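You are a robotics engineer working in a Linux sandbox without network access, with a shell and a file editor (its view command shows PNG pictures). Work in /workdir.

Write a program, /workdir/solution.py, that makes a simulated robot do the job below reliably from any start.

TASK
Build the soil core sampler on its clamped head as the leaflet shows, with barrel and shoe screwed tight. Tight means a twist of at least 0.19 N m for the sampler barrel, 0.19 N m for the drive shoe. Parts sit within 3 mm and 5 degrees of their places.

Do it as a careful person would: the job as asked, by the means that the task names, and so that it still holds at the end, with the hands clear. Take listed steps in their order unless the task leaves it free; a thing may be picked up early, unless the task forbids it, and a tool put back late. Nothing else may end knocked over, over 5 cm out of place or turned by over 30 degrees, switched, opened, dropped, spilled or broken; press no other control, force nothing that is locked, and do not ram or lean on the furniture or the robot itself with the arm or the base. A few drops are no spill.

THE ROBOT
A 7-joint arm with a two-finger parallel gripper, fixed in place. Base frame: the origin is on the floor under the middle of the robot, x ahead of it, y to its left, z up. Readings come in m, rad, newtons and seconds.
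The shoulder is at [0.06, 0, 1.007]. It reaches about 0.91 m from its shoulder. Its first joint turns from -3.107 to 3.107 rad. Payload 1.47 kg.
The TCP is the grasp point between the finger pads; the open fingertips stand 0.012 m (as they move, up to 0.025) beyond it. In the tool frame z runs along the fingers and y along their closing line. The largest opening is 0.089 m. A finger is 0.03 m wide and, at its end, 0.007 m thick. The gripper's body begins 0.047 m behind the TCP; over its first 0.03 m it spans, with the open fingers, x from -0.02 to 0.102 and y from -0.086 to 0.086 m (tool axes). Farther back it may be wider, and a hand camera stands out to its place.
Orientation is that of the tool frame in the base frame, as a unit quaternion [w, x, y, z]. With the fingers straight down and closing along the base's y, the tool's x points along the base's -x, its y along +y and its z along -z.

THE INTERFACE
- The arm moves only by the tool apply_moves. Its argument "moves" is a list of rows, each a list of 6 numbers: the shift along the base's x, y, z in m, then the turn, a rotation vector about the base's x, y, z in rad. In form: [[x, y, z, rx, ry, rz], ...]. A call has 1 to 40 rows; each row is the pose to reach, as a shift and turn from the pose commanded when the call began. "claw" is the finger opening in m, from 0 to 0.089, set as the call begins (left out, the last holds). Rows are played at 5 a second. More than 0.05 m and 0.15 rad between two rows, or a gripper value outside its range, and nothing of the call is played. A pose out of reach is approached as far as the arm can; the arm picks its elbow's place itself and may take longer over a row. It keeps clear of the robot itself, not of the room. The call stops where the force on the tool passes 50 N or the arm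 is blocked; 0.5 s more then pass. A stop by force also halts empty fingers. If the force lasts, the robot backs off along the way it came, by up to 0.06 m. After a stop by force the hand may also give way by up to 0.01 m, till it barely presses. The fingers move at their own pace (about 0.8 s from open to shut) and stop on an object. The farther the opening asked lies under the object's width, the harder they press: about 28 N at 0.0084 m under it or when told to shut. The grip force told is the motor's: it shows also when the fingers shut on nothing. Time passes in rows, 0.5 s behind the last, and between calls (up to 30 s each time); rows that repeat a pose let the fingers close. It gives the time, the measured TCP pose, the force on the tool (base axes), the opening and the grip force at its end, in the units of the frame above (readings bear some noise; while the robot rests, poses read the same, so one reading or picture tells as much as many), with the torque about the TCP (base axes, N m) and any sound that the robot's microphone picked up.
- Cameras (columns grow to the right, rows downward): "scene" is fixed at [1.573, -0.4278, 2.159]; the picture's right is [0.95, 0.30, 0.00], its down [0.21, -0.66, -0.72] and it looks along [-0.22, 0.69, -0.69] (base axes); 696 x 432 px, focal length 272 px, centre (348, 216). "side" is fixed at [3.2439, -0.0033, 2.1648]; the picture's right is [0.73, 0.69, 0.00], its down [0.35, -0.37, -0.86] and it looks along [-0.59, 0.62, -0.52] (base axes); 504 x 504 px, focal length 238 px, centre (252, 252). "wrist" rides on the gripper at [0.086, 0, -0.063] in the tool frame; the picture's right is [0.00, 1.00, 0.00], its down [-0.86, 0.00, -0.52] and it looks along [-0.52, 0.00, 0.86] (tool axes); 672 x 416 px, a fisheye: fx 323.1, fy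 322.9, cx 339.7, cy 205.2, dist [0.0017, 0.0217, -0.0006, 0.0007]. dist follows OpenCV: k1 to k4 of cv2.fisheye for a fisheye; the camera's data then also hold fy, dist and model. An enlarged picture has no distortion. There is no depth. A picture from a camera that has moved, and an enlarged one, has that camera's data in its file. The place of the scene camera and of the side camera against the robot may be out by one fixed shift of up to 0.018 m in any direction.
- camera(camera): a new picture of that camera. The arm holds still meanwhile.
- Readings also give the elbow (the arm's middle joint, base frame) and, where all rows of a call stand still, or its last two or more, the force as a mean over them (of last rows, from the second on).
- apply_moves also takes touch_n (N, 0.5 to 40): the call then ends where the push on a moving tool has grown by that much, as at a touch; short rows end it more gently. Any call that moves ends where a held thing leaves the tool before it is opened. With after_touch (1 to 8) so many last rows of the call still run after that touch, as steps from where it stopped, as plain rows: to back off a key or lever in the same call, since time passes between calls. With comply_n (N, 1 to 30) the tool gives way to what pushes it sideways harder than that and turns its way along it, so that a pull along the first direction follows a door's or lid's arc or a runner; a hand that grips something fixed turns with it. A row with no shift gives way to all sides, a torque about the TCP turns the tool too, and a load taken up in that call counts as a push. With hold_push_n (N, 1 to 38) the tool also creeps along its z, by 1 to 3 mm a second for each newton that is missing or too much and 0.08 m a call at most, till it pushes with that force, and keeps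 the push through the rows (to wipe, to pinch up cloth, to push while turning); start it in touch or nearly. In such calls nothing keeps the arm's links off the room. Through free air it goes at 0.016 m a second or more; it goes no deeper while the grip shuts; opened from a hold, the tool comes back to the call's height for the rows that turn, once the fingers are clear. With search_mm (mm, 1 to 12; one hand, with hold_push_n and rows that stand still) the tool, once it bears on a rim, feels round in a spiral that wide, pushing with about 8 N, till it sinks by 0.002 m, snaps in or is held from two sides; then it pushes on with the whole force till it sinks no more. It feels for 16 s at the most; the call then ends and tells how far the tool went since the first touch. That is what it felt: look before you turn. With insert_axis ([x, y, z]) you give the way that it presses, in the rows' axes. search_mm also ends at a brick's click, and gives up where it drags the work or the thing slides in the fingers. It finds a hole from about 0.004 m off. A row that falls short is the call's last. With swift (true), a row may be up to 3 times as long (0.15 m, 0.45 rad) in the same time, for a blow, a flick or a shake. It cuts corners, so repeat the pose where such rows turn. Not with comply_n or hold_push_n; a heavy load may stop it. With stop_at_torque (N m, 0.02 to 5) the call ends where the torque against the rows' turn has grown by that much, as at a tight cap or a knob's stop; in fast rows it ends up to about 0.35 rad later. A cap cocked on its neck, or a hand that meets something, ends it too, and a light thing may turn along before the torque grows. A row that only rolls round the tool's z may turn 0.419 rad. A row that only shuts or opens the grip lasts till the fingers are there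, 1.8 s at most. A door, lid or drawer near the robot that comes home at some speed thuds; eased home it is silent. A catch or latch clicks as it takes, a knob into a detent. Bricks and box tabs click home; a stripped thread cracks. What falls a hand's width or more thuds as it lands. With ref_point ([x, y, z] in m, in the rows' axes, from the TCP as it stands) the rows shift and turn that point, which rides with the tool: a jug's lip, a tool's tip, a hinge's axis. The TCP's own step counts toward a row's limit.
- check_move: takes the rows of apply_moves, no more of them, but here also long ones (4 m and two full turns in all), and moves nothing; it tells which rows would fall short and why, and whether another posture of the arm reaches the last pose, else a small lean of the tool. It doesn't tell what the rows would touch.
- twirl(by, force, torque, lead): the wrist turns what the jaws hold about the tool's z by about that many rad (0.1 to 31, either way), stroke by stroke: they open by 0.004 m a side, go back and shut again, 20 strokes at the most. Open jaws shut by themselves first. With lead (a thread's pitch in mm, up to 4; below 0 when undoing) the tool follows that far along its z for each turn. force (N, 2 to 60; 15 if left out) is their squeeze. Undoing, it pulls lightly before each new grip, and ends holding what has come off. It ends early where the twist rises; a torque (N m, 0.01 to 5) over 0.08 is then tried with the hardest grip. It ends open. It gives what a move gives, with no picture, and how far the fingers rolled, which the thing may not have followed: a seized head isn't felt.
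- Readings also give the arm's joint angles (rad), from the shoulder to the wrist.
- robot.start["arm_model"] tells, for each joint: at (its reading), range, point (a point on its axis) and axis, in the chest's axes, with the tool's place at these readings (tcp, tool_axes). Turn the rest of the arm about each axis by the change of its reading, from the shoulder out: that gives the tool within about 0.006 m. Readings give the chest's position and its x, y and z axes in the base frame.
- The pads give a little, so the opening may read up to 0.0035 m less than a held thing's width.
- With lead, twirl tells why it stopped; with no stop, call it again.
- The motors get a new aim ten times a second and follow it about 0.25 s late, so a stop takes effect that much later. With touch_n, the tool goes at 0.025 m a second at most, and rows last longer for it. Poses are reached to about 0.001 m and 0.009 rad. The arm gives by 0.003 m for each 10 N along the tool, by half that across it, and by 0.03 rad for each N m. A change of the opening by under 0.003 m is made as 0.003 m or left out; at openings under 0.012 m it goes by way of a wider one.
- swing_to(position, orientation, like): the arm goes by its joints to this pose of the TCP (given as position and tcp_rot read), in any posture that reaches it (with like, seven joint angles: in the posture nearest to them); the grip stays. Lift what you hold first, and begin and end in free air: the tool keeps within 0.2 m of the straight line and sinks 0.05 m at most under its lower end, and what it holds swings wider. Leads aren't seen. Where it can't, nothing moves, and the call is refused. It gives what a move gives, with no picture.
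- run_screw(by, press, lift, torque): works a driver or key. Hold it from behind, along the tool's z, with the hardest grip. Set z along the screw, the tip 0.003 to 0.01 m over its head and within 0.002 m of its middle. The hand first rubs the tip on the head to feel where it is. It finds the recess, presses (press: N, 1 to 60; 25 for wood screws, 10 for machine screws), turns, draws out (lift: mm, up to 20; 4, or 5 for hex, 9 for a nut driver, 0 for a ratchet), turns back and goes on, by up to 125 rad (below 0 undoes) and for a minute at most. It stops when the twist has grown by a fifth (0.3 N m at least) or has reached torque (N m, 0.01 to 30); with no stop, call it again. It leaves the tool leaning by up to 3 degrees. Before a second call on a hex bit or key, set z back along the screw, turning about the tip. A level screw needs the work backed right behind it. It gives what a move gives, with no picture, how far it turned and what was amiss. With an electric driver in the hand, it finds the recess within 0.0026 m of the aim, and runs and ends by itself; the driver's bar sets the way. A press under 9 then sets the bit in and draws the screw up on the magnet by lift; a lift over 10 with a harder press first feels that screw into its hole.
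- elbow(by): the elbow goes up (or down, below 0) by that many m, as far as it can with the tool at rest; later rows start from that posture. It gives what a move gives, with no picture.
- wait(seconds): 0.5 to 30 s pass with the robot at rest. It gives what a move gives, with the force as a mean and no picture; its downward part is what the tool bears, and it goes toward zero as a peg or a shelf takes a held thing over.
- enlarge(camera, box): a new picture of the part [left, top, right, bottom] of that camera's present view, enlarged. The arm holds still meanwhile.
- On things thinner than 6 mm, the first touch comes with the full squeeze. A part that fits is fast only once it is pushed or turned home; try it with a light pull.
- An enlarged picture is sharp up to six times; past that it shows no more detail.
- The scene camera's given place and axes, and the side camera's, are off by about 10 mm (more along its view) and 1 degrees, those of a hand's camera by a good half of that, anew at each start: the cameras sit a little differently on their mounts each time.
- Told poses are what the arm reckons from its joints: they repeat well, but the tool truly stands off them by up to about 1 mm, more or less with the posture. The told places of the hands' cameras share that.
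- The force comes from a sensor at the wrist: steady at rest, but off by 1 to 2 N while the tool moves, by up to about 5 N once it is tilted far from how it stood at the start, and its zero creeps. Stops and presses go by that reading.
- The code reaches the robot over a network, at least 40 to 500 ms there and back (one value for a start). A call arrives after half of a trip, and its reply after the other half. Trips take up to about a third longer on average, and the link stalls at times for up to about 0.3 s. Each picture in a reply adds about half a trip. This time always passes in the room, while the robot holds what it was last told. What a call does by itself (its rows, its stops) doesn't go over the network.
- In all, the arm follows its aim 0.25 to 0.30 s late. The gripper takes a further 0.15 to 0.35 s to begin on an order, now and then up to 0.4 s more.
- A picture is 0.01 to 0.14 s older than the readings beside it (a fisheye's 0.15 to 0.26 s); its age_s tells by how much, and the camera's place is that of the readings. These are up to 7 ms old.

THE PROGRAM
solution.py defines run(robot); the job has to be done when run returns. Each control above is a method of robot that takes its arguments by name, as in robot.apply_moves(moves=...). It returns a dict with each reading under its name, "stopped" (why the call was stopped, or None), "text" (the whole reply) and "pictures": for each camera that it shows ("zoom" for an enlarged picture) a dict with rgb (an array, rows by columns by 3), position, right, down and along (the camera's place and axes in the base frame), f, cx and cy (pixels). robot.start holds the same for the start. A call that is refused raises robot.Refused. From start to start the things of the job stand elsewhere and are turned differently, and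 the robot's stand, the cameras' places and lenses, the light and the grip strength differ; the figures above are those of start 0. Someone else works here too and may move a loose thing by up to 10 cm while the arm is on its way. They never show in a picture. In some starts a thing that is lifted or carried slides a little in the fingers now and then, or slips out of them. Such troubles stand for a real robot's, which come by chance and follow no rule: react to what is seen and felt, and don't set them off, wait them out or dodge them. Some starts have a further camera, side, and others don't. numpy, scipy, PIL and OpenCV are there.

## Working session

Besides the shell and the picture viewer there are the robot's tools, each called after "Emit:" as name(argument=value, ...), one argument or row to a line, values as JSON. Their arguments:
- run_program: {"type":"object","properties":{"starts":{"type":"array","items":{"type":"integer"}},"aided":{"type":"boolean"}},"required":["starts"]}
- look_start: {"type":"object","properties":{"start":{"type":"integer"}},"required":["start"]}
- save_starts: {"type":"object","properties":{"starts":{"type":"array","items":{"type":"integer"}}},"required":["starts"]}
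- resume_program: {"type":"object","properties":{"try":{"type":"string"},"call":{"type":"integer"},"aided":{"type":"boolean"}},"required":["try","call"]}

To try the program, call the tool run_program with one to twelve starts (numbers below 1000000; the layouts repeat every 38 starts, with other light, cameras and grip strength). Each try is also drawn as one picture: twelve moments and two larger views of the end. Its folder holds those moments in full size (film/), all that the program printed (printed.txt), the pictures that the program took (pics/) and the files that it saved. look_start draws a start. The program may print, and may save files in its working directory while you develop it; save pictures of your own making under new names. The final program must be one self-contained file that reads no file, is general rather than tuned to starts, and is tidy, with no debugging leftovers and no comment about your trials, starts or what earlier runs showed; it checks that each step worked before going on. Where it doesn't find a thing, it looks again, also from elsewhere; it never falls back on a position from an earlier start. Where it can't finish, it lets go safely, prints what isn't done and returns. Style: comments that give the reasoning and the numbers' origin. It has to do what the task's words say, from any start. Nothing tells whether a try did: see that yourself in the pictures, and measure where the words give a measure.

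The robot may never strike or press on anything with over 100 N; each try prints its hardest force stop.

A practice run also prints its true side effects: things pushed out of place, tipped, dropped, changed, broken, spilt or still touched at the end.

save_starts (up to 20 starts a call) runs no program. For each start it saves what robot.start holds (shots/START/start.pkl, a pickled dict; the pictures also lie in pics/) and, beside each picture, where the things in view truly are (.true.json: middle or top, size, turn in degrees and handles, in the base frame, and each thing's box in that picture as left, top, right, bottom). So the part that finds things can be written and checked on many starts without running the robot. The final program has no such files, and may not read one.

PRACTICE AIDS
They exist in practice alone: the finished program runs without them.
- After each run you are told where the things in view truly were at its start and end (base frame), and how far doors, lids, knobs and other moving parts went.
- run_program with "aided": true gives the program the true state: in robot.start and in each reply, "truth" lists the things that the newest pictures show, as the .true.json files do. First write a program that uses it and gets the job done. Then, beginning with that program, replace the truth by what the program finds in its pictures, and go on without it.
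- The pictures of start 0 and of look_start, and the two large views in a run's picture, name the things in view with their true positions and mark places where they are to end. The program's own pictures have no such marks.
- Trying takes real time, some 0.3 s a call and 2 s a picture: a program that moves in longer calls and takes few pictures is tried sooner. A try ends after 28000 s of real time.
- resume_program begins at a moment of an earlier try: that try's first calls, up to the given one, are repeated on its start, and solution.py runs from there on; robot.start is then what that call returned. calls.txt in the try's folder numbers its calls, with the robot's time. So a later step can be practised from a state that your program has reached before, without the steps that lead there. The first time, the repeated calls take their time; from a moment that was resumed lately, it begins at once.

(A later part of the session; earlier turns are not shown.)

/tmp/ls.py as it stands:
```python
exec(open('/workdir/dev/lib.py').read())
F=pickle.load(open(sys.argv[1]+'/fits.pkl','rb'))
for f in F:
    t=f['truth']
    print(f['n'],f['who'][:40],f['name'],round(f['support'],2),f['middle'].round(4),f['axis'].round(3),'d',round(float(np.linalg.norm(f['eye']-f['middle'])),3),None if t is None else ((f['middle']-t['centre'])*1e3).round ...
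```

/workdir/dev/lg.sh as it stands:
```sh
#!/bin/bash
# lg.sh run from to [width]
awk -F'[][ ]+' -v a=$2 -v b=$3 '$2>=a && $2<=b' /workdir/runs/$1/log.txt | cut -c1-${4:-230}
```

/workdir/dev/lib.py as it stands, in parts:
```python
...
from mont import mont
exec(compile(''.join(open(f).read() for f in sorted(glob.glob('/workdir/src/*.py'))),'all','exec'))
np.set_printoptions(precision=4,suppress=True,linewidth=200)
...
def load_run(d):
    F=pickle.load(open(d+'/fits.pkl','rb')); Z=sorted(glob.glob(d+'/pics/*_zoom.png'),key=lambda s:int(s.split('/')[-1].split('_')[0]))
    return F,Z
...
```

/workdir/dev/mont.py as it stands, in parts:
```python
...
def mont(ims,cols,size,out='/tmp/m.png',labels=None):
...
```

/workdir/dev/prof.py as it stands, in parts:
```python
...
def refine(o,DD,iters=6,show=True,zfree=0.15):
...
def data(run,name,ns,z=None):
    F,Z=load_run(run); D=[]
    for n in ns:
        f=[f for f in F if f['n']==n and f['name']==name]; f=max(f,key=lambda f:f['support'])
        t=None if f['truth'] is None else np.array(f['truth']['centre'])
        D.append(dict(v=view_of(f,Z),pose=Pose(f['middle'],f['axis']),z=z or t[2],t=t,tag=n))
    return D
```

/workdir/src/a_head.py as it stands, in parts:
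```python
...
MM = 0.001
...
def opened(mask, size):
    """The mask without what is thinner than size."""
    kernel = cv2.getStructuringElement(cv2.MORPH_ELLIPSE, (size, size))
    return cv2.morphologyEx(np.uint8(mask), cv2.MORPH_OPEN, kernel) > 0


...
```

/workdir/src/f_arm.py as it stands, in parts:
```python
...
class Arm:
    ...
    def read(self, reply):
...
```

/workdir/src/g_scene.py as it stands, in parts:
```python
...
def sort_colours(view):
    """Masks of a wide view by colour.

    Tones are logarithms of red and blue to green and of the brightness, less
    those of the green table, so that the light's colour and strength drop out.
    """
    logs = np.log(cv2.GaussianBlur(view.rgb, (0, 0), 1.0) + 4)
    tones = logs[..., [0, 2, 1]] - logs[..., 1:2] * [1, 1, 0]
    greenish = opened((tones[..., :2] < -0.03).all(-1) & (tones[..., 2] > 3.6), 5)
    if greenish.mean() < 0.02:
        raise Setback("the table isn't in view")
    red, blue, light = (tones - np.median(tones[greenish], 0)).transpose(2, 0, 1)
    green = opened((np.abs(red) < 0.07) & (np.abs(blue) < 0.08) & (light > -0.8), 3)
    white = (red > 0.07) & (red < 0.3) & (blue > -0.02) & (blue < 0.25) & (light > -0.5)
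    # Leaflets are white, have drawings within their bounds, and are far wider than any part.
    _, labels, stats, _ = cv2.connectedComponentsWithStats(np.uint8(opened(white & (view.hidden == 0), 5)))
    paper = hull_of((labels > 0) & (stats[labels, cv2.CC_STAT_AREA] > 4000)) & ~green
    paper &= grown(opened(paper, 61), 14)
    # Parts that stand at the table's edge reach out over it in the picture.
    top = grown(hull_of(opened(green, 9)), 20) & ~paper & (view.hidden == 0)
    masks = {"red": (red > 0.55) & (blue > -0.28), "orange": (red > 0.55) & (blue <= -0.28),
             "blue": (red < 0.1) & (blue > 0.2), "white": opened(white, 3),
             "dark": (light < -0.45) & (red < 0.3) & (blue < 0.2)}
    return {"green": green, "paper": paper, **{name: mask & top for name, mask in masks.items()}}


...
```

```bash
cd /workdir && python3 - <<'E'
def sub(path,a,b):
    s=open(path).read(); assert s.count(a)==1,(path,a,s.count(a)); open(path,'w').write(s.replace(a,b))
sub('src/g_scene.py','''    # Leaflets are white, have drawings within their bounds, and are far wider than any part.
    _, labels, stats, _ = cv2.connectedComponentsWithStats(np.uint8(opened(white & (view.hidden == 0), 5)))
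''','''    # Leaflets are brighter than the table, have drawings within their bounds, and are far wider than any part.
    bright = opened(white & (light > -0.1) & (view.hidden == 0), 5)
    _, labels, stats, _ = cv2.connectedComponentsWithStats(np.uint8(bright))
''')
E
cat > dev/sub.py <<'E'
def sub(path,a,b):
    path='/workdir/src/'+path+'.py'
    s=open(path).read(); assert s.count(a)==1,(path,a,s.count(a)); open(path,'w').write(s.replace(a,b))
E
dev/lg.sh 016_start71 125 250 250 | grep -v "swing<travel<survey"
```

```text
[127  171.9] survey {'shoe': [0.575, 0.331, 0.759], 'catcher': [0.594, 0.419, 0.748], 'barrel': [0.799, 0.167, 0.764]} cpu 4.1
[127  171.9] direct sampler barrel cost 3.2 slant -80.0 mid [-2.  0. 12.] q [0.17 1.08 0.03 1.03 0.21 0.78 1.44] cpu 2.9
[128  177.6] apply claw<pick<bring {'n': 2, 'd': [0.0, 0.0, 0.0, 0.0, 0.0, 0.0], 'claw': 0.061799999999999994} p [0.6594, 0.2822, 1.0517] F [-0.1, 0.2, 0.0] T [-0.04, -0.02, -0.01] w 0.0619
[129  179.3] swing swing<travel<travel_to {} p [0.7216, 0.2159, 0.9417] F [0.0, 0.2, 0.3] T [-0.06, 0.03, 0.01] w 0.0619 q [0.255, 0.525, 0.052, 1.541, 0.098, 0.681, 0.716]
[130  181.2] swing swing<travel<travel_to {} p [0.7836, 0.1499, 0.8313] F [-0.1, 0.3, 0.0] T [-0.05, 0.0, 0.0] w 0.0619 q [0.175, 0.916, -0.019, 1.148, 0.257, 0.831, 1.403]
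[131  181.2] fit pic45 fit_on_table<look_on_table<pick sampler barrel sup 0.89 [0.7997 0.1685 0.7637] [ 0.157 -0.988  0.008] moved [ 0.3 -0.4 -0. ] n 454 true-err [-1.3  1.5  0.7] tilt 90
[132  182.6] apply move_in<pick<bring {'n': 1, 'd': [3.6, 4.1, -11.5, -7.7, -1.2, -1.1]} p [0.7874, 0.1542, 0.821] F [-0.3, 0.5, 0.1] T [-0.09, -0.01, -0.01] w 0.0619
[133  185.3] apply move_in<pick<bring {'n': 10, 'd': [10.6, 9.6, -47.0, 4.5, 1.9, -4.1], 'touch_n': 4.0} p [0.7977, 0.1638, 0.7736] F [0.1, 0.1, 0.2] T [-0.03, 0.03, 0.02] w 0.0619
[134  185.3] fit pic46 fit_on_table<look_on_table<pick sampler barrel sup 0.80 [0.7993 0.1685 0.7635] [ 0.156 -0.988  0.005] moved [-0.4  0.  -0.3] n 429 true-err [-1.7  1.5  0.5] tilt 90
[135  186.7] apply settle<pick<bring {'n': 1, 'd': [0.1, 0.1, 0.8, 0.0, 0.0, 0.0]} p [0.7975, 0.1639, 0.7744] F [0.1, 0.1, 0.0] T [-0.02, 0.03, 0.02] w 0.0619
[136  188.4] apply claw<pick<bring {'n': 2, 'd': [0.0, 0.0, 0.0, 0.0, 0.0, 0.0], 'claw': 0.03779999999999999} p [0.7976, 0.1638, 0.7746] F [0.1, 0.2, 0.4] T [-0.04, -0.02, 0.01] w 0.0467
[137  189.9] apply pick<bring<fit {'n': 4, 'd': [0.0, 0.0, 30.0, 0.0, 0.0, 0.0]} p [0.7973, 0.1643, 0.8041] F [-0.2, 0.1, -1.7] T [-0.05, -0.01, 0.0] w 0.0467
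[138  189.9] fit pic47 look_in_hand<pick<bring sampler barrel sup 0.77 [0.7987 0.1685 0.793 ] [ 0.152 -0.988  0.005] moved [-0.  -0.4 -0. ] n 349 true-err [-1.3  0.5  0. ] tilt 90
[138  189.9] fit pic47 look_in_hand<pick<bring sampler barrel sup 0.77 [0.7987 0.1685 0.793 ] [ 0.152 -0.988  0.005] moved [-0.  -0.4 -0. ] n 349 true-err [-1.3  0.5  0. ] tilt 90
[138  189.9] look_in_hand slant -80.1 mid [-1.7  0.1 11.9] cpu 0.4
[139  191.9] swing swing<travel<travel_to {} p [0.7971, 0.1637, 0.9401] F [-0.1, 0.5, -1.6] T [-0.11, 0.0, -0.01] w 0.0467 q [0.194, 0.935, -0.049, 0.806, 0.223, 1.147, 1.499]
[140  194.8] swing swing<travel<travel_to {} p [0.7124, 0.2093, 0.9416] F [0.3, 0.9, -1.2] T [-0.17, 0.04, 0.07] w 0.0467 q [0.052, 0.918, 0.056, 0.888, 0.674, 1.478, -0.182]
[141  198.1] swing swing<travel<travel_to {} p [0.6273, 0.2545, 0.9406] F [-0.3, 0.8, -1.8] T [-0.07, 0.0, 0.0] w 0.0467 q [-0.042, 0.812, 0.096, 1.4, 1.234, 1.611, -2.224]
[142  198.1] fit pic48 look_in_hand<put_on<bring sampler barrel sup 0.89 [0.6239 0.265  0.9364] [0.003 0.004 1.   ] moved [-0.  -0.1  0.1] n 349 true-err [-1.1 -0.  -0.6] tilt 1
[142  198.1] look_in_hand slant -80.0 mid [-1.6  0.1 11.8] cpu 0.1
[143  198.1] fit pic49 look_at_stack<put_on<bring core liner sup 0.84 [0.6253 0.265  0.822 ] [0. 0. 1.] moved [1.1 0.2 0. ] n 56 true-err [-0.7  0.   0. ] tilt 0
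[144  200.3] apply line_up<put_on<bring {'n': 4, 'd': [1.3, 0.0, -30.5, 4.0, -3.1, 0.0]} p [0.6286, 0.2547, 0.9103] F [-0.1, 1.2, -1.7] T [-0.1, 0.0, 0.04] w 0.0467
[145  200.3] fit pic50 look_in_hand<line_up<put_on sampler barrel sup 0.84 [0.6251 0.2652 0.9062] [-0.002 -0.002  1.   ] moved [ 0.   0.  -0.1] n 349 true-err [-0.9  0.2 -0.8] tilt 0
[145  200.3] look_in_hand slant -80.0 mid [-1.7  0.1 11.8] cpu 0.1
[146  210.0] apply put_on<bring<fit {'n': 40, 'd': [-0.0, -0.0, -79.2, 0.0, 0.0, 0.0], 'touch_n': 4.0} p [0.6284, 0.2545, 0.8316] F [0.4, 0.9, -0.8] T [0.15, 0.19, 0.03] w 0.0467 stopped in row 40: the force on the tool changed by as much as was aske
[147  212.3] apply put_on<bring<fit {'n': 8, 'd': [0.0, 0.0, 0.0, 0.0, 0.0, 0.0], 'hold_push_n': 10.0, 'insert_axis': [0.0, 0.0, -1.0]} p [0.6285, 0.2545, 0.8316] F [-3.6, -1.2, 8.9] T [-0.23, 0.19, 0.06] w 0.0467
[148  213.2] apply let_go<put_on<bring {'n': 1, 'd': [0.0, 0.0, 2.1, 0.0, 0.0, 0.0]} p [0.6284, 0.2545, 0.8316] F [-2.2, -0.4, 5.6] T [-0.15, 0.13, 0.06] w 0.0467
[149  215.5] apply claw<let_go<put_on {'n': 2, 'd': [0.0, 0.0, 0.0, 0.0, 0.0, 0.0], 'claw': 0.061799999999999994} p [0.6284, 0.2545, 0.8316] F [-0.3, 1.0, 0.3] T [-0.07, 0.01, 0.02] w 0.0619
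[150  217.2] apply back_out<let_go<put_on {'n': 5, 'd': [15.2, -57.1, 10.2, 0.0, 0.0, 0.0]} p [0.6437, 0.1967, 0.8386] F [-0.2, 1.2, 0.3] T [-0.08, 0.01, 0.02] w 0.0619
[151  217.2] fit pic51 look_on_head<drive_home<fit sampler barrel sup 0.78 [0.6249 0.2657 0.8278] [ 0.001 -0.007  1.   ] moved [-0.3  0.3 -0.2] n 454 true-err [-1.1  0.7 -0.2] tilt 0
[152  218.8] swing swing<travel<travel_to {} p [0.6438, 0.1964, 0.9201] F [-0.1, 1.0, 0.3] T [-0.06, 0.01, 0.04] w 0.0619 q [-0.148, 0.916, 0.113, 1.279, 1.161, 1.688, -2.231]
[153  221.2] swing swing<travel<travel_to {} p [0.6341, 0.2313, 0.9194] F [0.1, 0.9, -0.4] T [-0.08, 0.05, 0.07] w 0.0619 q [0.122, 0.895, 0.065, 0.939, 0.545, 1.676, -1.059]
[154  223.3] swing swing<travel<travel_to {} p [0.6251, 0.2652, 0.9195] F [0.0, -0.3, -0.1] T [0.02, 0.01, 0.01] w 0.0619 q [0.438, 0.569, 0.0, 1.395, -0.002, 1.178, -0.086]
[155  223.3] fit pic52 look_at_stack<screw<drive_home sampler barrel sup 0.82 [0.6239 0.2666 0.8279] [ 0.001 -0.007  1.   ] moved [-1.   0.8  0.1] n 458 true-err [-2.1  1.6 -0.1] tilt 0
[156  224.7] apply move_in<screw<drive_home {'n': 1, 'd': [-0.2, 0.5, -12.4, 0.8, -0.1, -0.8]} p [0.6246, 0.2666, 0.9073] F [-0.2, -0.4, 0.1] T [0.05, -0.01, 0.01] w 0.0619
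[157  227.4] apply move_in<screw<drive_home {'n': 10, 'd': [0.3, -0.9, -48.2, 0.0, 0.0, -2.2], 'touch_n': 4.0} p [0.6248, 0.2651, 0.8591] F [-0.3, -0.1, 0.0] T [-0.01, -0.03, 0.01] w 0.0619
[158  247.8] twirl screw<drive_home<fit {'by': 6.283185307179586, 'force': 15.0, 'torque': 0.3, 'lead': 2.0} p [0.626, 0.2657, 0.8571] F [-0.2, 0.0, -0.2] T [-0.02, -0.02, 0.02] w 0.0703 fingers rolled: 6.283 strokes: 3
[159  248.8] apply settle<screw<drive_home {'n': 1, 'd': [-0.7, -0.0, 0.0, 0.0, 0.0, 0.0]} p [0.626, 0.2657, 0.8571] F [0.0, -0.2, -0.2] T [0.01, 0.02, 0.02] w 0.0703
[160  249.7] apply settle<screw<drive_home {'n': 1, 'd': [-0.7, -0.0, 0.0, 0.0, 0.0, 0.0]} p [0.6244, 0.2658, 0.8568] F [-0.4, -0.3, -0.3] T [0.03, -0.02, 0.01] w 0.0703
[161  279.6] twirl screw<drive_home<fit {'by': 6.283185307179586, 'force': 15.0, 'torque': 0.3, 'lead': 2.0} p [0.6255, 0.2657, 0.8556] F [-0.2, -0.1, -0.2] T [0.0, -0.01, 0.02] w 0.0703 fingers rolled: 6.283 strokes: 3
[162  318.3] twirl screw<drive_home<fit {'by': 6.283185307179586, 'force': 15.0, 'torque': 0.3, 'lead': 2.0} p [0.6249, 0.2656, 0.8546] F [-0.2, -0.3, -0.1] T [0.04, 0.0, 0.01] w 0.0703 fingers rolled: 5.376 strokes: 4 stopped: the twist at the wrist
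[163  320.0] apply back_out<screw<drive_home {'n': 5, 'd': [0.1, 0.3, 60.0, 0.0, 0.0, 0.0]} p [0.6253, 0.2669, 0.9149] F [0.0, -0.3, -0.2] T [0.03, 0.02, 0.0] w 0.0703
[164  320.0] fit pic53 look_on_head<drive_home<fit sampler barrel sup 0.77 [0.6241 0.2656 0.8218] [0.002 0.001 1.   ] moved [-0.3  0.2 -0.6] n 458 true-err [-1.9  0.6 -0.2] tilt 0
[164  320.0] PRINT sampler barrel: in place
[174  332.9] survey {'shoe': [0.575, 0.331, 0.759], 'catcher': [0.594, 0.419, 0.748]} cpu 0.6
[174  332.9] direct core catcher cost 1.1 slant 0.0 mid [ 0.   0.  26.3] q [ 0.67  0.96 -0.    1.16 -0.    1.02 -0.12] cpu 0.1
[175  335.8] apply claw<pick<bring {'n': 2, 'd': [0.0, 0.0, 0.0, 0.0, 0.0, 0.0], 'claw': 0.0441} p [0.6593, 0.2822, 1.0517] F [-0.2, 0.4, -0.1] T [-0.05, -0.01, -0.02] w 0.0445
[176  337.0] swing swing<travel<travel_to {} p [0.6267, 0.351, 0.9425] F [-0.3, -0.2, 0.3] T [0.03, -0.03, 0.0] w 0.0445 q [0.545, 0.496, 0.014, 1.524, -0.009, 0.853, -0.049]
[177  339.1] swing swing<travel<travel_to {} p [0.5947, 0.4191, 0.8352] F [-0.4, -0.1, 0.0] T [0.02, -0.05, 0.0] w 0.0445 q [0.656, 0.881, 0.016, 1.117, -0.012, 1.143, -0.11]
[178  339.1] fit pic57 fit_on_table<look_on_table<pick core catcher sup 0.95 [0.5937 0.4195 0.7481] [0.003 0.006 1.   ] moved [0.2 0.1 0.3] n 198 true-err [-1.3  0.5  0.1] tilt 0
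[179  341.2] apply move_in<pick<bring {'n': 1, 'd': [0.1, 0.5, -12.9, -6.0, 2.6, 0.0]} p [0.5939, 0.4201, 0.8217] F [0.0, 0.0, 0.0] T [-0.01, 0.01, 0.01] w 0.0445
[180  343.9] apply move_in<pick<bring {'n': 10, 'd': [0.8, -0.7, -47.4, -0.5, 0.5, -1.0], 'touch_n': 4.0} p [0.5951, 0.4191, 0.7742] F [-0.1, -0.2, -0.4] T [0.03, -0.01, 0.01] w 0.0445
[181  343.9] fit pic58 fit_on_table<look_on_table<pick core catcher sup 0.92 [0.5937 0.4195 0.748 ] [0.001 0.002 1.   ] moved [ 0.   0.  -0.1] n 204 true-err [-1.3  0.5  0. ] tilt 0
[182  346.0] apply claw<pick<bring {'n': 2, 'd': [0.0, 0.0, 0.0, 0.0, 0.0, 0.0], 'claw': 0.0201} p [0.5951, 0.4191, 0.7743] F [-0.2, -0.1, 0.0] T [0.0, -0.02, 0.01] w 0.0296
[183  347.6] apply pick<bring<fit {'n': 4, 'd': [0.0, 0.0, 30.0, 0.0, 0.0, 0.0]} p [0.5949, 0.419, 0.8044] F [-0.4, 0.0, -0.2] T [-0.02, -0.04, 0.01] w 0.0296
[184  347.6] fit pic59 look_in_hand<pick<bring core catcher sup 0.85 [0.5937 0.4186 0.7782] [0.001 0.004 1.   ] moved [-0.1 -0.2 -0. ] n 179 true-err [-1.3 -0.4  0.2] tilt 0
[184  347.6] look_in_hand slant 0.1 mid [-0.3  0.1 26.4] cpu 0.1
[185  349.3] swing swing<travel<travel_to {} p [0.5956, 0.4182, 0.9308] F [-0.3, -0.1, -0.6] T [0.01, -0.03, 0.01] w 0.0296 q [0.651, 0.848, 0.026, 0.899, -0.023, 1.403, -0.11]
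[186  351.3] swing swing<travel<travel_to {} p [0.6102, 0.3429, 0.9309] F [-0.5, 0.0, -0.2] T [-0.01, -0.06, 0.01] w 0.0296 q [0.562, 0.668, -0.003, 1.201, -0.002, 1.276, -0.093]
[187  352.6] swing swing<travel<travel_to {} p [0.6243, 0.2659, 0.9306] F [-0.6, 0.0, -0.1] T [-0.01, -0.07, 0.01] w 0.0296 q [0.435, 0.562, 0.009, 1.372, -0.007, 1.208, -0.079]
[188  352.6] fit pic60 look_in_hand<put_on<bring core catcher sup 0.83 [0.6231 0.2663 0.9045] [0.001 0.001 1.   ] moved [-0. -0.  0.] n 179 true-err [-1.9  0.3  0.5] tilt 0
[188  352.6] look_in_hand slant 0.0 mid [-0.3  0.1 26.4] cpu 0.1
[189  352.6] fit pic61 look_at_stack<put_on<bring sampler barrel sup 0.84 [0.6243 0.2653 0.822 ] [0. 0. 1.] moved [ 0.2 -0.3 -0. ] n 450 true-err [-1.7  0.3 -0. ] tilt 0
[190  355.5] apply line_up<put_on<bring {'n': 4, 'd': [1.2, -1.1, -30.6, 1.2, -1.0, 0.0]} p [0.626, 0.2642, 0.9013] F [-0.4, 0.1, -0.2] T [-0.03, -0.04, 0.01] w 0.0296
[191  356.4] apply settle<line_up<put_on {'n': 1, 'd': [-0.3, 0.5, -0.9, 0.0, 0.0, 0.0]} p [0.6253, 0.2651, 0.9] F [-0.3, 0.0, -0.2] T [0.0, -0.02, 0.01] w 0.0296
[192  356.4] fit pic62 look_in_hand<line_up<put_on core catcher sup 0.86 [0.6241 0.2648 0.8739] [0.001 0.001 1.   ] moved [0. 0. 0.] n 179 true-err [-1.9 -0.2 -0.1] tilt 0
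[192  356.4] look_in_hand slant 0.0 mid [-0.3  0.1 26.4] cpu 0.1
[193  358.9] apply put_on<bring<fit {'n': 7, 'd': [-0.0, -0.0, -12.1, 0.0, 0.0, 0.0], 'touch_n': 4.0} p [0.6256, 0.2648, 0.8896] F [-1.0, -0.3, 2.8] T [-0.02, -0.01, 0.01] w 0.0296
[194  361.2] apply put_on<bring<fit {'n': 8, 'd': [0.0, 0.0, 0.0, 0.0, 0.0, 0.0], 'hold_push_n': 10.0, 'insert_axis': [0.0, 0.0, -1.0]} p [0.6265, 0.2656, 0.8895] F [-2.7, -1.3, 9.3] T [-0.03, 0.0, 0.01] w 0.0296
[195  362.1] apply let_go<put_on<bring {'n': 1, 'd': [0.0, 0.0, 2.2, 0.0, 0.0, 0.0]} p [0.6265, 0.2656, 0.8895] F [-1.2, -0.6, 6.7] T [-0.01, -0.05, 0.01] w 0.0296
[196  364.3] apply claw<let_go<put_on {'n': 2, 'd': [0.0, 0.0, 0.0, 0.0, 0.0, 0.0], 'claw': 0.0441} p [0.6265, 0.2656, 0.8895] F [-0.6, 0.1, 0.1] T [-0.02, -0.07, 0.01] w 0.0441
[197  366.0] apply back_out<let_go<put_on {'n': 5, 'd': [-0.5, -0.1, 60.0, 0.0, 0.0, 0.0]} p [0.6251, 0.2651, 0.9444] F [-0.8, -0.1, -0.5] T [0.01, -0.1, 0.01] w 0.0441
[198  366.0] fit pic63 look_on_head<drive_home<fit core catcher sup 0.94 [0.6254 0.2656 0.8635] [0.003 0.003 1.   ] moved [0.2 0.2 0.4] n 187 true-err [-1.6  0.6  0.5] tilt 0
[198  366.0] PRINT core catcher: in place
[208  378.1] survey {'shoe': [0.575, 0.331, 0.759]} cpu 0.6
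[208  378.1] direct drive shoe cost 2.4 slant 10.0 mid [-1.2  0.   9.8] q [ 0.64  0.71 -0.02  1.63 -0.23  0.79 -1.57] cpu 0.7
[209  381.8] apply claw<pick<bring {'n': 2, 'd': [0.0, 0.0, 0.0, 0.0, 0.0, 0.0], 'claw': 0.0616} p [0.6591, 0.2821, 1.0514] F [-0.6, 0.1, 0.3] T [-0.03, -0.03, 0.0] w 0.0619
[210  383.6] swing swing<travel<travel_to {} p [0.6124, 0.3109, 0.9396] F [-0.8, 0.2, -0.3] T [-0.06, -0.1, -0.02] w 0.0619 q [0.494, 0.38, 0.045, 1.716, -0.131, 0.77, -0.782]
[211  385.5] swing swing<travel<travel_to {} p [0.5657, 0.3415, 0.8278] F [-0.6, 0.0, 0.1] T [0.01, -0.08, 0.04] w 0.0619 q [0.634, 0.607, 0.021, 1.618, -0.244, 0.911, -1.557]
[212  385.5] fit pic67 fit_on_table<look_on_table<pick drive shoe sup 0.73 [0.5753 0.333  0.7593] [0.001 0.002 1.   ] moved [-0.2 -0.1  0.3] n 277 true-err [-1.7  1.   0.3] tilt 0
[213  386.8] apply move_in<pick<bring {'n': 1, 'd': [2.9, -1.0, -11.7, 7.0, 1.9, -0.0]} p [0.5683, 0.3406, 0.8156] F [-0.4, 0.0, -0.1] T [0.0, -0.04, 0.02] w 0.0619
[214  389.5] apply move_in<pick<bring {'n': 10, 'd': [6.1, -6.1, -46.8, -6.6, -2.8, 0.9], 'touch_n': 4.0} p [0.5754, 0.3342, 0.7692] F [-0.6, 0.0, -0.1] T [-0.01, -0.09, 0.02] w 0.0619
[215  389.5] fit pic68 fit_on_table<look_on_table<pick drive shoe sup 0.78 [0.5753 0.3324 0.759 ] [-0.     0.002  1.   ] moved [ 0.8 -0.6 -0.3] n 256 true-err [-1.7  0.4  0. ] tilt 0
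[216  390.8] apply settle<pick<bring {'n': 1, 'd': [-0.6, 0.1, -0.4, 0.0, 0.0, 0.0]} p [0.575, 0.3343, 0.769] F [-0.4, 0.0, 0.0] T [-0.01, -0.05, 0.02] w 0.0619
[217  392.5] apply claw<pick<bring {'n': 2, 'd': [0.0, 0.0, 0.0, 0.0, 0.0, 0.0], 'claw': 0.0376} p [0.574, 0.3349, 0.769] F [-0.3, 0.8, -0.1] T [0.02, -0.08, 0.04] w 0.0467
[218  394.1] apply pick<bring<fit {'n': 4, 'd': [0.0, 0.0, 30.0, 0.0, 0.0, 0.0]} p [0.5741, 0.3347, 0.7988] F [-0.7, -0.7, -2.6] T [0.07, -0.07, 0.03] w 0.0467
[219  394.1] fit pic69 look_in_hand<pick<bring drive shoe sup 0.67 [0.5754 0.3323 0.7896] [0.003 0.002 1.   ] moved [-0.2  0.2  0.2] n 207 true-err [-1.6  0.3  0.6] tilt 0
[219  394.1] fit pic69 look_in_hand<pick<bring drive shoe sup 0.67 [0.5754 0.3323 0.7896] [0.003 0.002 1.   ] moved [-0.2  0.2  0.2] n 207 true-err [-1.6  0.3  0.6] tilt 0
[219  394.1] look_in_hand slant 10.5 mid [-1.7 -0.  10.1] cpu 0.4
[220  395.9] swing swing<travel<travel_to {} p [0.5739, 0.3333, 0.935] F [-0.2, 0.5, -2.2] T [-0.08, -0.01, 0.01] w 0.0467 q [0.592, 0.492, 0.059, 1.482, -0.229, 1.155, -1.62]
[221  397.1] swing swing<travel<travel_to {} p [0.5992, 0.3011, 0.9351] F [-0.4, -0.2, -2.3] T [0.01, -0.06, 0.02] w 0.0467 q [0.572, 0.539, 0.003, 1.401, -0.202, 1.216, -1.438]
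[222  398.2] swing swing<travel<travel_to {} p [0.6239, 0.2689, 0.9339] F [0.0, -0.7, -2.7] T [0.08, -0.02, 0.02] w 0.0467 q [0.538, 0.607, -0.042, 1.292, -0.157, 1.295, -1.285]
[223  398.2] fit pic70 look_in_hand<put_on<bring drive shoe sup 0.67 [0.6241 0.2653 0.9247] [-0.003  0.     1.   ] moved [-0.   0.1  0. ] n 207 true-err [-0.9  0.3  0.7] tilt 0
[223  398.2] fit pic70 look_in_hand<put_on<bring drive shoe sup 0.65 [0.6246 0.264  0.9244] [ 0.006 -0.031  1.   ] moved [ 0.1 -0.   0.5] n 204 true-err [-0.4 -1.   0.4] tilt 0
[223  398.2] look_in_hand slant 10.5 mid [-1.6 -0.  10. ] cpu 0.4
[224  398.2] fit pic71 look_at_stack<put_on<bring core catcher sup 0.89 [0.6256 0.265  0.8629] [0. 0. 1.] moved [ 0.3 -0.7  0.2] n 176 true-err [-1.4 -0.  -0.1] tilt 0
[225  400.6] apply line_up<put_on<bring {'n': 4, 'd': [1.9, -0.5, -30.8, 0.4, 3.0, 0.0]} p [0.625, 0.268, 0.9031] F [-0.5, -0.2, -2.2] T [0.02, -0.05, 0.02] w 0.0467
[226  401.5] apply settle<line_up<put_on {'n': 1, 'd': [0.5, 0.3, 0.0, 0.0, 0.0, 0.0]} p [0.6263, 0.2686, 0.9037] F [-0.5, -0.1, -2.3] T [0.0, -0.06, 0.03] w 0.0467
[227  402.5] apply settle<line_up<put_on {'n': 1, 'd': [-0.4, -0.2, -0.4, 0.0, 0.0, 0.0]} p [0.6255, 0.2692, 0.9035] F [-0.6, -0.1, -2.2] T [0.02, -0.07, 0.03] w 0.0467
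[228  403.4] apply settle<line_up<put_on {'n': 1, 'd': [0.2, -0.6, -0.3, 0.0, 0.0, 0.0]} p [0.626, 0.2671, 0.9027] F [-0.5, -0.2, -2.4] T [0.02, -0.05, 0.03] w 0.0467
[229  404.3] apply settle<line_up<put_on {'n': 1, 'd': [-0.2, 0.9, 0.3, 0.0, 0.0, 0.0]} p [0.6258, 0.2688, 0.9031] F [-0.4, -0.2, -2.2] T [0.04, -0.05, 0.03] w 0.0467
[230  405.2] apply settle<line_up<put_on {'n': 1, 'd': [-0.0, -0.3, 0.0, 0.0, 0.0, 0.0]} p [0.6259, 0.2688, 0.9034] F [-0.4, 0.0, -2.1] T [0.0, -0.05, 0.02] w 0.0467
[231  406.1] apply settle<line_up<put_on {'n': 1, 'd': [-0.1, -0.3, -0.2, 0.0, 0.0, 0.0]} p [0.6258, 0.2687, 0.9033] F [-0.5, -0.3, -2.3] T [0.04, -0.06, 0.03] w 0.0467
[232  406.1] fit pic72 look_in_hand<line_up<put_on drive shoe sup 0.67 [0.6256 0.2656 0.8939] [-0.003 -0.     1.   ] moved [ 0. -0. -0.] n 207 true-err [-1.4  0.6  0.9] tilt 0
[232  406.1] fit pic72 look_in_hand<line_up<put_on drive shoe sup 0.62 [0.6259 0.2645 0.8936] [ 0.005 -0.032  0.999] moved [ 0.1 -0.   0.5] n 204 true-err [-1.1 -0.5  0.6] tilt 0
[232  406.1] look_in_hand slant 10.5 mid [-1.7  0.  10. ] cpu 0.4
[233  409.6] apply put_on<bring<fit {'n': 9, 'd': [-0.0, -0.0, -17.9, 0.0, 0.0, 0.0], 'touch_n': 4.0} p [0.6246, 0.2684, 0.8872] F [0.5, 0.8, -3.9] T [0.0, -0.03, 0.02] w 0.0467 stopped in row 9: the force on the tool changed by as much as was asked;
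[234  411.9] apply put_on<bring<fit {'n': 8, 'd': [0.0, 0.0, 0.0, 0.0, 0.0, 0.0], 'hold_push_n': 10.0, 'insert_axis': [0.0, 0.0, -1.0]} p [0.6247, 0.2685, 0.8872] F [-7.0, -1.8, 7.0] T [-0.11, 0.16, 0.01] w 0.0467
[235  412.9] apply let_go<put_on<bring {'n': 1, 'd': [0.0, 0.0, 1.5, 0.0, 0.0, 0.0]} p [0.6247, 0.2685, 0.8872] F [-6.5, -1.5, 5.6] T [-0.09, 0.11, 0.01] w 0.0467
[236  414.8] apply claw<let_go<put_on {'n': 2, 'd': [0.0, 0.0, 0.0, 0.0, 0.0, 0.0], 'claw': 0.0616} p [0.6247, 0.2685, 0.8872] F [-0.3, -0.2, -0.1] T [0.0, -0.04, 0.03] w 0.0616
[237  416.5] apply back_out<let_go<put_on {'n': 5, 'd': [-2.8, 10.5, 59.0, 0.0, 0.0, 0.0]} p [0.6218, 0.2786, 0.9413] F [-0.3, -0.4, -0.2] T [0.04, -0.03, 0.02] w 0.0616
[238  416.5] fit pic73 look_on_head<drive_home<fit drive shoe sup 0.73 [0.6244 0.2653 0.878 ] [ 0.001 -0.003  1.   ] moved [-0.1 -0.1 -0.4] n 275 true-err [-1.6  0.3  1. ] tilt 0
[239  419.2] swing swing<travel<travel_to {} p [0.6239, 0.265, 0.9474] F [-0.6, -0.2, -0.3] T [0.01, -0.07, 0.01] w 0.0616 q [0.449, 0.546, -0.012, 1.349, 0.003, 1.243, -0.086]
[240  419.2] fit pic74 look_at_stack<screw<drive_home drive shoe sup 0.80 [0.6247 0.2651 0.8779] [ 0.001 -0.003  1.   ] moved [ 0.4 -0.2 -0. ] n 283 true-err [-1.3  0.1  0.9] tilt 0
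[241  420.4] apply move_in<screw<drive_home {'n': 1, 'd': [1.6, 0.3, -12.0, 2.4, 3.1, 0.5]} p [0.626, 0.2662, 0.9358] F [-0.3, 0.0, -0.2] T [-0.01, -0.04, 0.01] w 0.0616
[242  423.1] apply move_in<screw<drive_home {'n': 10, 'd': [-0.5, -0.9, -48.4, -2.8, -4.9, -2.2], 'touch_n': 4.0} p [0.6256, 0.2646, 0.8869] F [-0.5, -0.2, -0.2] T [0.02, -0.05, 0.02] w 0.0616
[243  424.0] apply settle<screw<drive_home {'n': 1, 'd': [-0.1, 0.5, 0.0, 0.0, 0.0, 0.0]} p [0.6256, 0.2648, 0.8874] F [-0.5, -0.1, 0.0] T [0.0, -0.06, 0.02] w 0.0616
[244  445.0] twirl screw<drive_home<fit {'by': 6.283185307179586, 'force': 15.0, 'torque': 0.3, 'lead': 2.0} p [0.6253, 0.2652, 0.8854] F [-0.3, -0.2, -0.2] T [0.02, -0.04, 0.02] w 0.0703 fingers rolled: 6.283 strokes: 3
[245  474.3] twirl screw<drive_home<fit {'by': 6.283185307179586, 'force': 15.0, 'torque': 0.3, 'lead': 2.0} p [0.6255, 0.2653, 0.8839] F [-0.3, -0.1, -0.3] T [0.01, -0.04, 0.01] w 0.0703 fingers rolled: 6.283 strokes: 3
[246  521.6] twirl screw<drive_home<fit {'by': 6.283185307179586, 'force': 15.0, 'torque': 0.3, 'lead': 2.0} p [0.6257, 0.2658, 0.8821] F [-0.4, -0.2, -0.4] T [0.02, -0.04, 0.01] w 0.0707 fingers rolled: 6.109 strokes: 5 stopped: the twist at the wri
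[247  523.4] apply back_out<screw<drive_home {'n': 5, 'd': [0.1, 0.2, 60.0, 0.0, 0.0, 0.0]} p [0.6257, 0.2658, 0.9422] F [-0.1, -0.2, -0.3] T [0.02, 0.0, 0.02] w 0.0707
[248  523.4] fit pic75 look_on_head<drive_home<fit drive shoe sup 0.82 [0.6247 0.2654 0.8719] [0.006 0.007 1.   ] moved [ 0.2 -0.1  0.5] n 281 true-err [-1.3  0.4  0.9] tilt 0
[248  523.4] PRINT drive shoe: in place
[249  525.3] swing swing<travel<run {} p [0.5431, 0.3158, 0.9973] F [0.0, 0.1, -0.1] T [-0.02, 0.03, 0.02] w 0.0707 q [0.499, 0.147, 0.089, 1.861, -0.038, 0.866, -0.084]
[250  527.4] swing swing<travel<run {} p [0.461, 0.3653, 1.0519] F [-0.1, 0.2, 0.1] T [-0.04, 0.0, -0.01] w 0.0707 q [0.707, -0.15, 0.031, 2.175, 0.005, 0.576, -0.002]
```

```bash
cd /workdir && python3 /tmp/ls.py runs/016_start61 | grep "shoe"; cat > /tmp/p2.py <<'E'
exec(open('/workdir/dev/prof.py').read())
D=data('runs/016_start71','drive shoe',[67,68,69,70,72,73,74,75])
F,_=load_run('runs/016_start61'); D+=data('runs/016_start61','drive shoe',sorted({f['n'] for f in F if f['name']=='drive shoe' and f['support']>.5}))
o=[(20.1, 0, 0.7), (23.5, 0, 1), (23.8, 17.6, 0.3), (23.5, 19.3, 1), (13.7, 38, 1), (12.2, 38, 1),
             (11.4, 37, 0.7), (11.4, 25), (19.5, 12), (19.5, 1)]
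o,ims,lab=refine(o,D)
k=(0,1,3,5,7,10)
mont([ims[i] for i in k],3,560,labels=[lab[i] for i in k])
E
python3 /tmp/p2.py
```

```text
13 fit_on_table<fit_either_way<spot drive shoe 0.79 [0.4634 0.2411 0.7591] [ 0.002 -0.001  1.   ] d 0.388 [-0.6 -0.9  0.1]
13 fit_on_table<fit_either_way<spot drive shoe 0.17 [0.4656 0.2405 0.759 ] [ 0.002 -0.001 -1.   ] d 0.388 [ 1.6 -1.5  0. ]
68 fit_on_table<look_on_table<pick drive shoe 0.79 [0.4635 0.2406 0.759 ] [-0.003  0.001  1.   ] d 0.154 [-0.5 -1.4  0. ]
69 fit_on_table<look_on_table<pick drive shoe 0.82 [0.4637 0.241  0.7596] [-0.001  0.001  1.   ] d 0.107 [-0.3 -1.   0.6]
70 look_in_hand<pick<bring drive shoe 0.76 [0.4643 0.2406 0.7895] [-0.002  0.005  1.   ] d 0.109 [ 0.3 -1.4  0.5]
70 look_in_hand<pick<bring drive shoe 0.75 [0.4642 0.2405 0.7894] [0.    0.006 1.   ] d 0.109 [ 0.2 -1.5  0.4]
71 look_in_hand<put_on<bring drive shoe 0.77 [0.5556 0.1212 0.9249] [ 0.004 -0.     1.   ] d 0.109 [ 0.6 -0.8  0.9]
71 look_in_hand<put_on<bring drive shoe 0.77 [0.5556 0.1212 0.9249] [ 0.004 -0.     1.   ] d 0.109 [ 0.6 -0.8  0.9]
73 look_in_hand<line_up<put_on drive shoe 0.79 [0.5552 0.1221 0.8941] [ 0.002 -0.002  1.   ] d 0.109 [ 0.2 -1.9  0.1]
73 look_in_hand<line_up<put_on drive shoe 0.79 [0.5552 0.1221 0.8941] [ 0.002 -0.002  1.   ] d 0.109 [ 0.2 -1.9  0.1]
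74 look_on_head<drive_home<fit drive shoe 0.8 [0.5551 0.1226 0.8779] [0.007 0.003 1.   ] d 0.151 [ 0.1 -1.4  0.9]
75 look_at_stack<screw<drive_home drive shoe 0.81 [0.5553 0.1225 0.8778] [0.007 0.003 1.   ] d 0.154 [ 0.3 -1.5  0.8]
76 look_on_head<drive_home<fit drive shoe 0.77 [0.555  0.1226 0.8717] [0.009 0.    1.   ] d 0.156 [ 0.  -1.4  0.7]
67 0.77 [-1.3  0.6 -0.1]; 68 0.77 [-1.4  0.1 -0.1]; 69 0.74 [-0.4 -0.7  0.1]; 70 0.71 [-0.2 -1.6  0. ]; 72 0.68 [-0.7 -1.3  0.1]; 73 0.81 [-1.2 -1.  -0. ]; 74 0.9 [-2.  -0.4 -0. ]; 75 0.9 [-1.9 -0.1 -0. ]; 13 0.79 [-0.6 -0.9 -0. ]; 68 0.76 [-0.5 -1.5 -0. ]; 69 0.82 [-1.1 -1.5  0.1]; 70 0.85 [-0.5 -1.9 -0. ]; 71 0.86 [-0.7 -1.1  0.1]; 73 0.83 [-0.1 -2.  -0.1]; 74 0.85 [-0.6 -1.6 -0. ]; 75 0.92 [-0.4 -1.4 -0. ]; 76 0.87 [-0.6 -1.5 -0. ]; 
flanks
0 92 [23.93 24.03 24.15] | 4 97 [23.98 24.08 24.16] | 8 90 [23.98 24.06 24.11] | 12 75 [23.75 23.95 24.02] | 16 20 [23.6  23.7  23.88] | 20 90 [21.91 22.44 22.82] | 24 111 [20.01 20.47 20.97] | 28 159 [17.9  18.42 18.97] | 32 122 [15.63 16.2  16.76] | 36 31 [14.64 14.68 15.18] | 
 (20.07,0.00 dz+0.01 s0.88 n24) (23.81,0.00 dz+0.18 s0.73 n1116) (23.74,17.87 dz-0.01 s0.38 n1251) (23.85,19.28 dz-0.01 s0.59 n1480) (13.76,38.00 dz-0.03 s0.93 n1462) (12.26,38.00 dz+0.01 s0.96 n1309) (11.50,37.09 dz-0.00 s0.75 n1186)
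```

View /tmp/m.png

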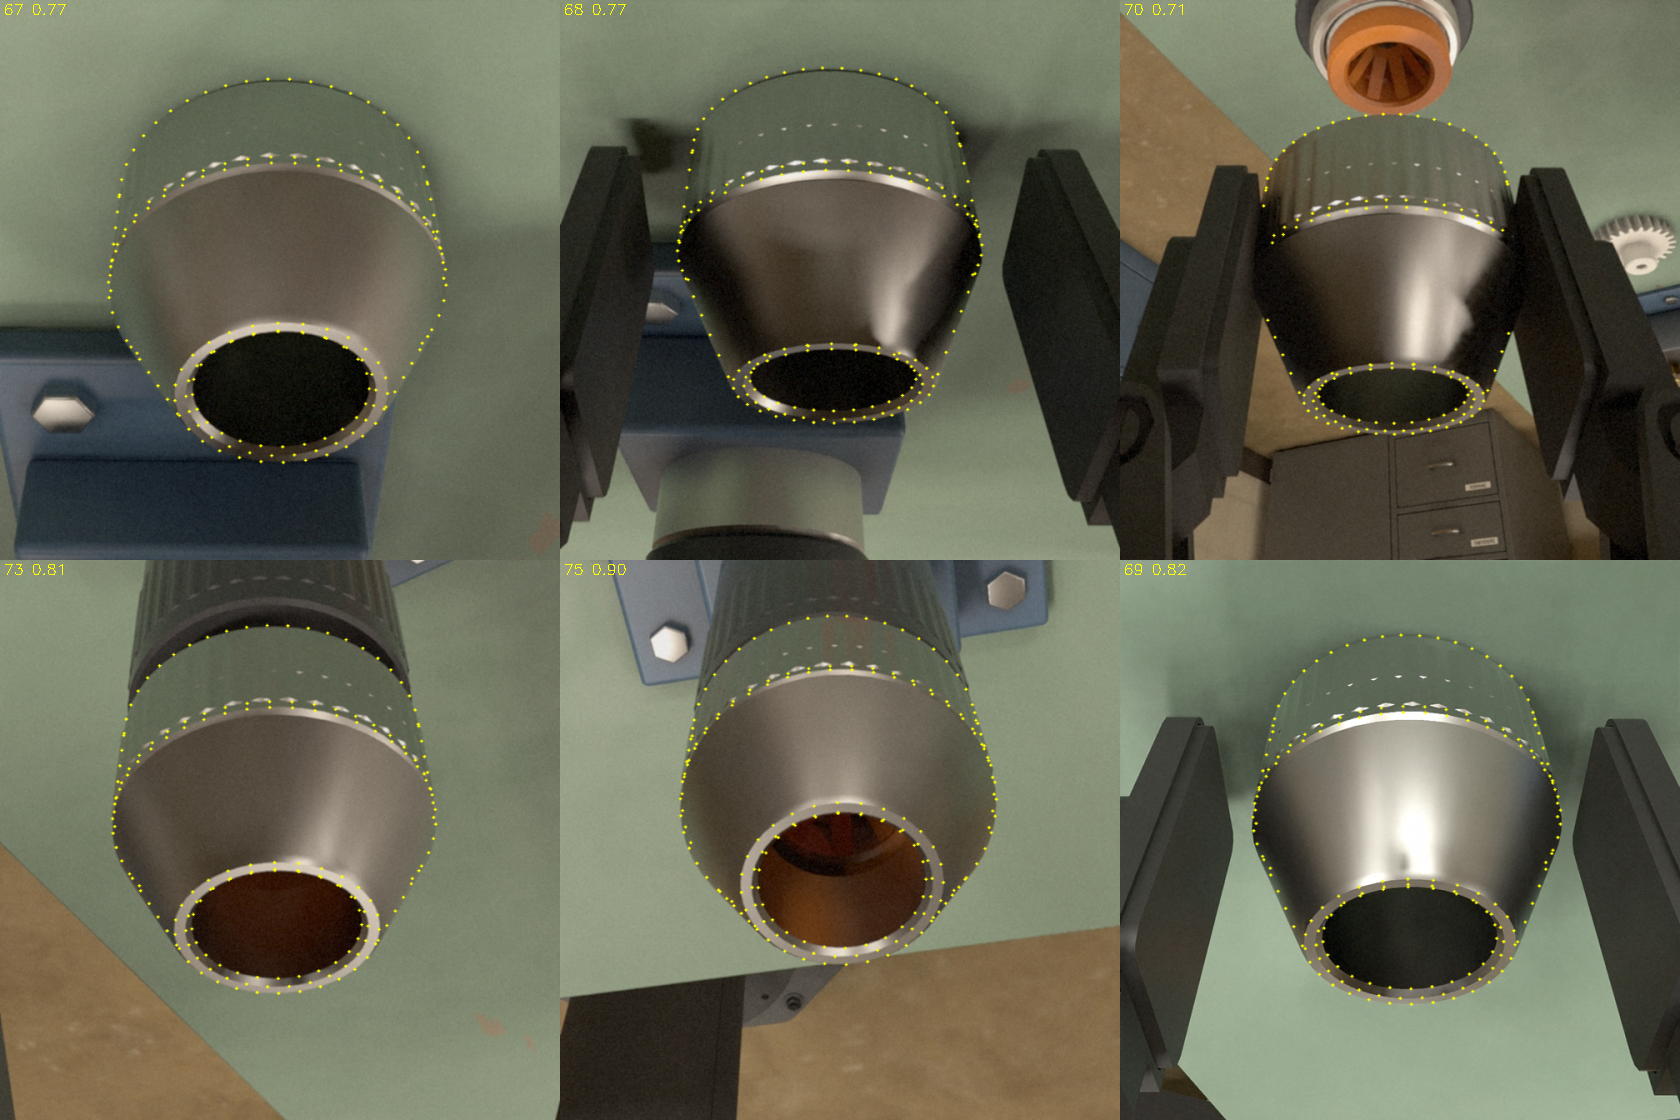

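```bash
cd /workdir && cat > /tmp/p2.py <<'E'
exec(open('/workdir/dev/prof.py').read())
D=data('runs/016_start71','drive shoe',[67,68,69,70,72,73,74,75])
F,_=load_run('runs/016_start61'); D+=data('runs/016_start61','drive shoe',sorted({f['n'] for f in F if f['name']=='drive shoe' and f['support']>.5}))
for d in D: d['z']+=0.3*MM
o=[(20.1, 0, 0.7), (23.5, 0, 1), (23.9,1),(23.9, 17), (23.5, 19.0, 1),(22.8,19.9,1), (13.7, 38, 1), (12.2, 38, 1),
             (11.4, 37, 0.7), (11.4, 25), (19.5, 12), (19.5, 1)]
o,ims,lab=refine(o,D,iters=8)
k=(0,1,3,5,7,10)
mont([ims[i] for i in k],3,560,labels=[lab[i] for i in k])
D=data('runs/016_start71','core catcher',[57,58,59,60,62,63,71])
D+=data('runs/016_start61','core catcher',sorted({f['n'] for f in F if f['name']=='core catcher' and f['support']>.6}))
for d in D: d['z']+=0.1*MM
refine([(10.1, 0), (12.25, 0, 1), (12.25, 7.4), (15.05, 7.4, 1), (15, 14.7, 1), (14.2, 15.5, 1), (10.9, 15.5, 1), (10.1, 14.7, 0.7)],D)
E
python3 /tmp/p2.py
```

```text
67 0.82 [-1.5  0.8  0.2]; 68 0.84 [-1.7  0.3  0.1]; 69 0.75 [-1.  -0.1  0.3]; 70 0.77 [-0.6 -0.6  0.4]; 72 0.84 [-0.9 -0.8  0.3]; 73 0.94 [-1.4 -0.6  0.3]; 74 0.91 [-1.8 -0.3  0.3]; 75 0.92 [-1.7  0.   0.3]; 13 0.8 [-0.6 -0.9  0.3]; 68 0.92 [-0.5 -1.4  0.2]; 69 0.9 [-0.7 -1.2  0.4]; 70 0.87 [-0.2 -1.7  0.2]; 71 0.92 [-0.3 -1.   0.4]; 73 0.87 [ 0.1 -1.9  0.1]; 74 0.93 [-0.3 -1.6  0.3]; 75 0.96 [-0.2 -1.4  0.2]; 76 0.92 [-0.4 -1.4  0.3]; 
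flanks
0 58 [23.88 23.94 24.03] | 4 114 [23.96 24.   24.04] | 8 90 [23.95 23.98 24.01] | 12 74 [23.88 23.94 24.  ] | 20 41 [22.04 22.21 22.51] | 24 136 [20.09 20.6  21.16] | 28 158 [17.78 18.27 18.79] | 32 125 [15.51 15.97 16.55] | 36 30 [14.6  14.76 15.  ] | 
 (19.80,0.00 dz-0.02 s0.91 n23) (23.74,0.00 dz+0.34 s0.69 n1096) (23.73,19.28 dz-0.00 s0.76 n1347) (23.54,20.58 dz-0.00 s0.77 n1463) (13.71,38.00 dz-0.04 s0.92 n1462) (12.22,38.00 dz-0.01 s0.96 n1292) (11.46,37.06 dz-0.00 s0.75 n1169)
57 0.96 [-1.3  0.5  0.1]; 58 0.9 [-1.3  0.5  0. ]; 59 0.81 [-1.4 -0.5  0.1]; 60 0.83 [-2.2  0.   0.1]; 62 0.85 [-1.8 -0.1  0. ]; 63 0.95 [-1.9  0.5  0.1]; 71 0.91 [-1.4  0.1  0.1]; 16 0.83 [-0.3 -2.   0.1]; 58 0.97 [ 0.1 -1.7  0. ]; 59 0.95 [-0.1 -1.7 -0. ]; 60 0.93 [-0.8 -1.6  0.1]; 61 0.9 [-0.7 -1.4  0.1]; 63 0.92 [-0.3 -0.6  0.1]; 64 0.99 [-0.6 -1.5  0.1]; 72 0.94 [-0.6 -1.6  0.1]; 
flanks
4 26 [15.02 15.05 15.07] | 8 74 [14.98 15.01 15.09] | 12 36 [15.01 15.02 15.05] | 
 (12.37,0.00 dz+0.45 s0.87 n336) (15.08,7.25 dz-0.00 s0.74 n726) (15.03,14.65 dz-0.00 s0.97 n1224) (14.23,15.50 dz-0.01 s0.86 n1203) (10.95,15.50 dz-0.02 s0.92 n992) (10.16,14.60 dz-0.00 s0.85 n919)
```

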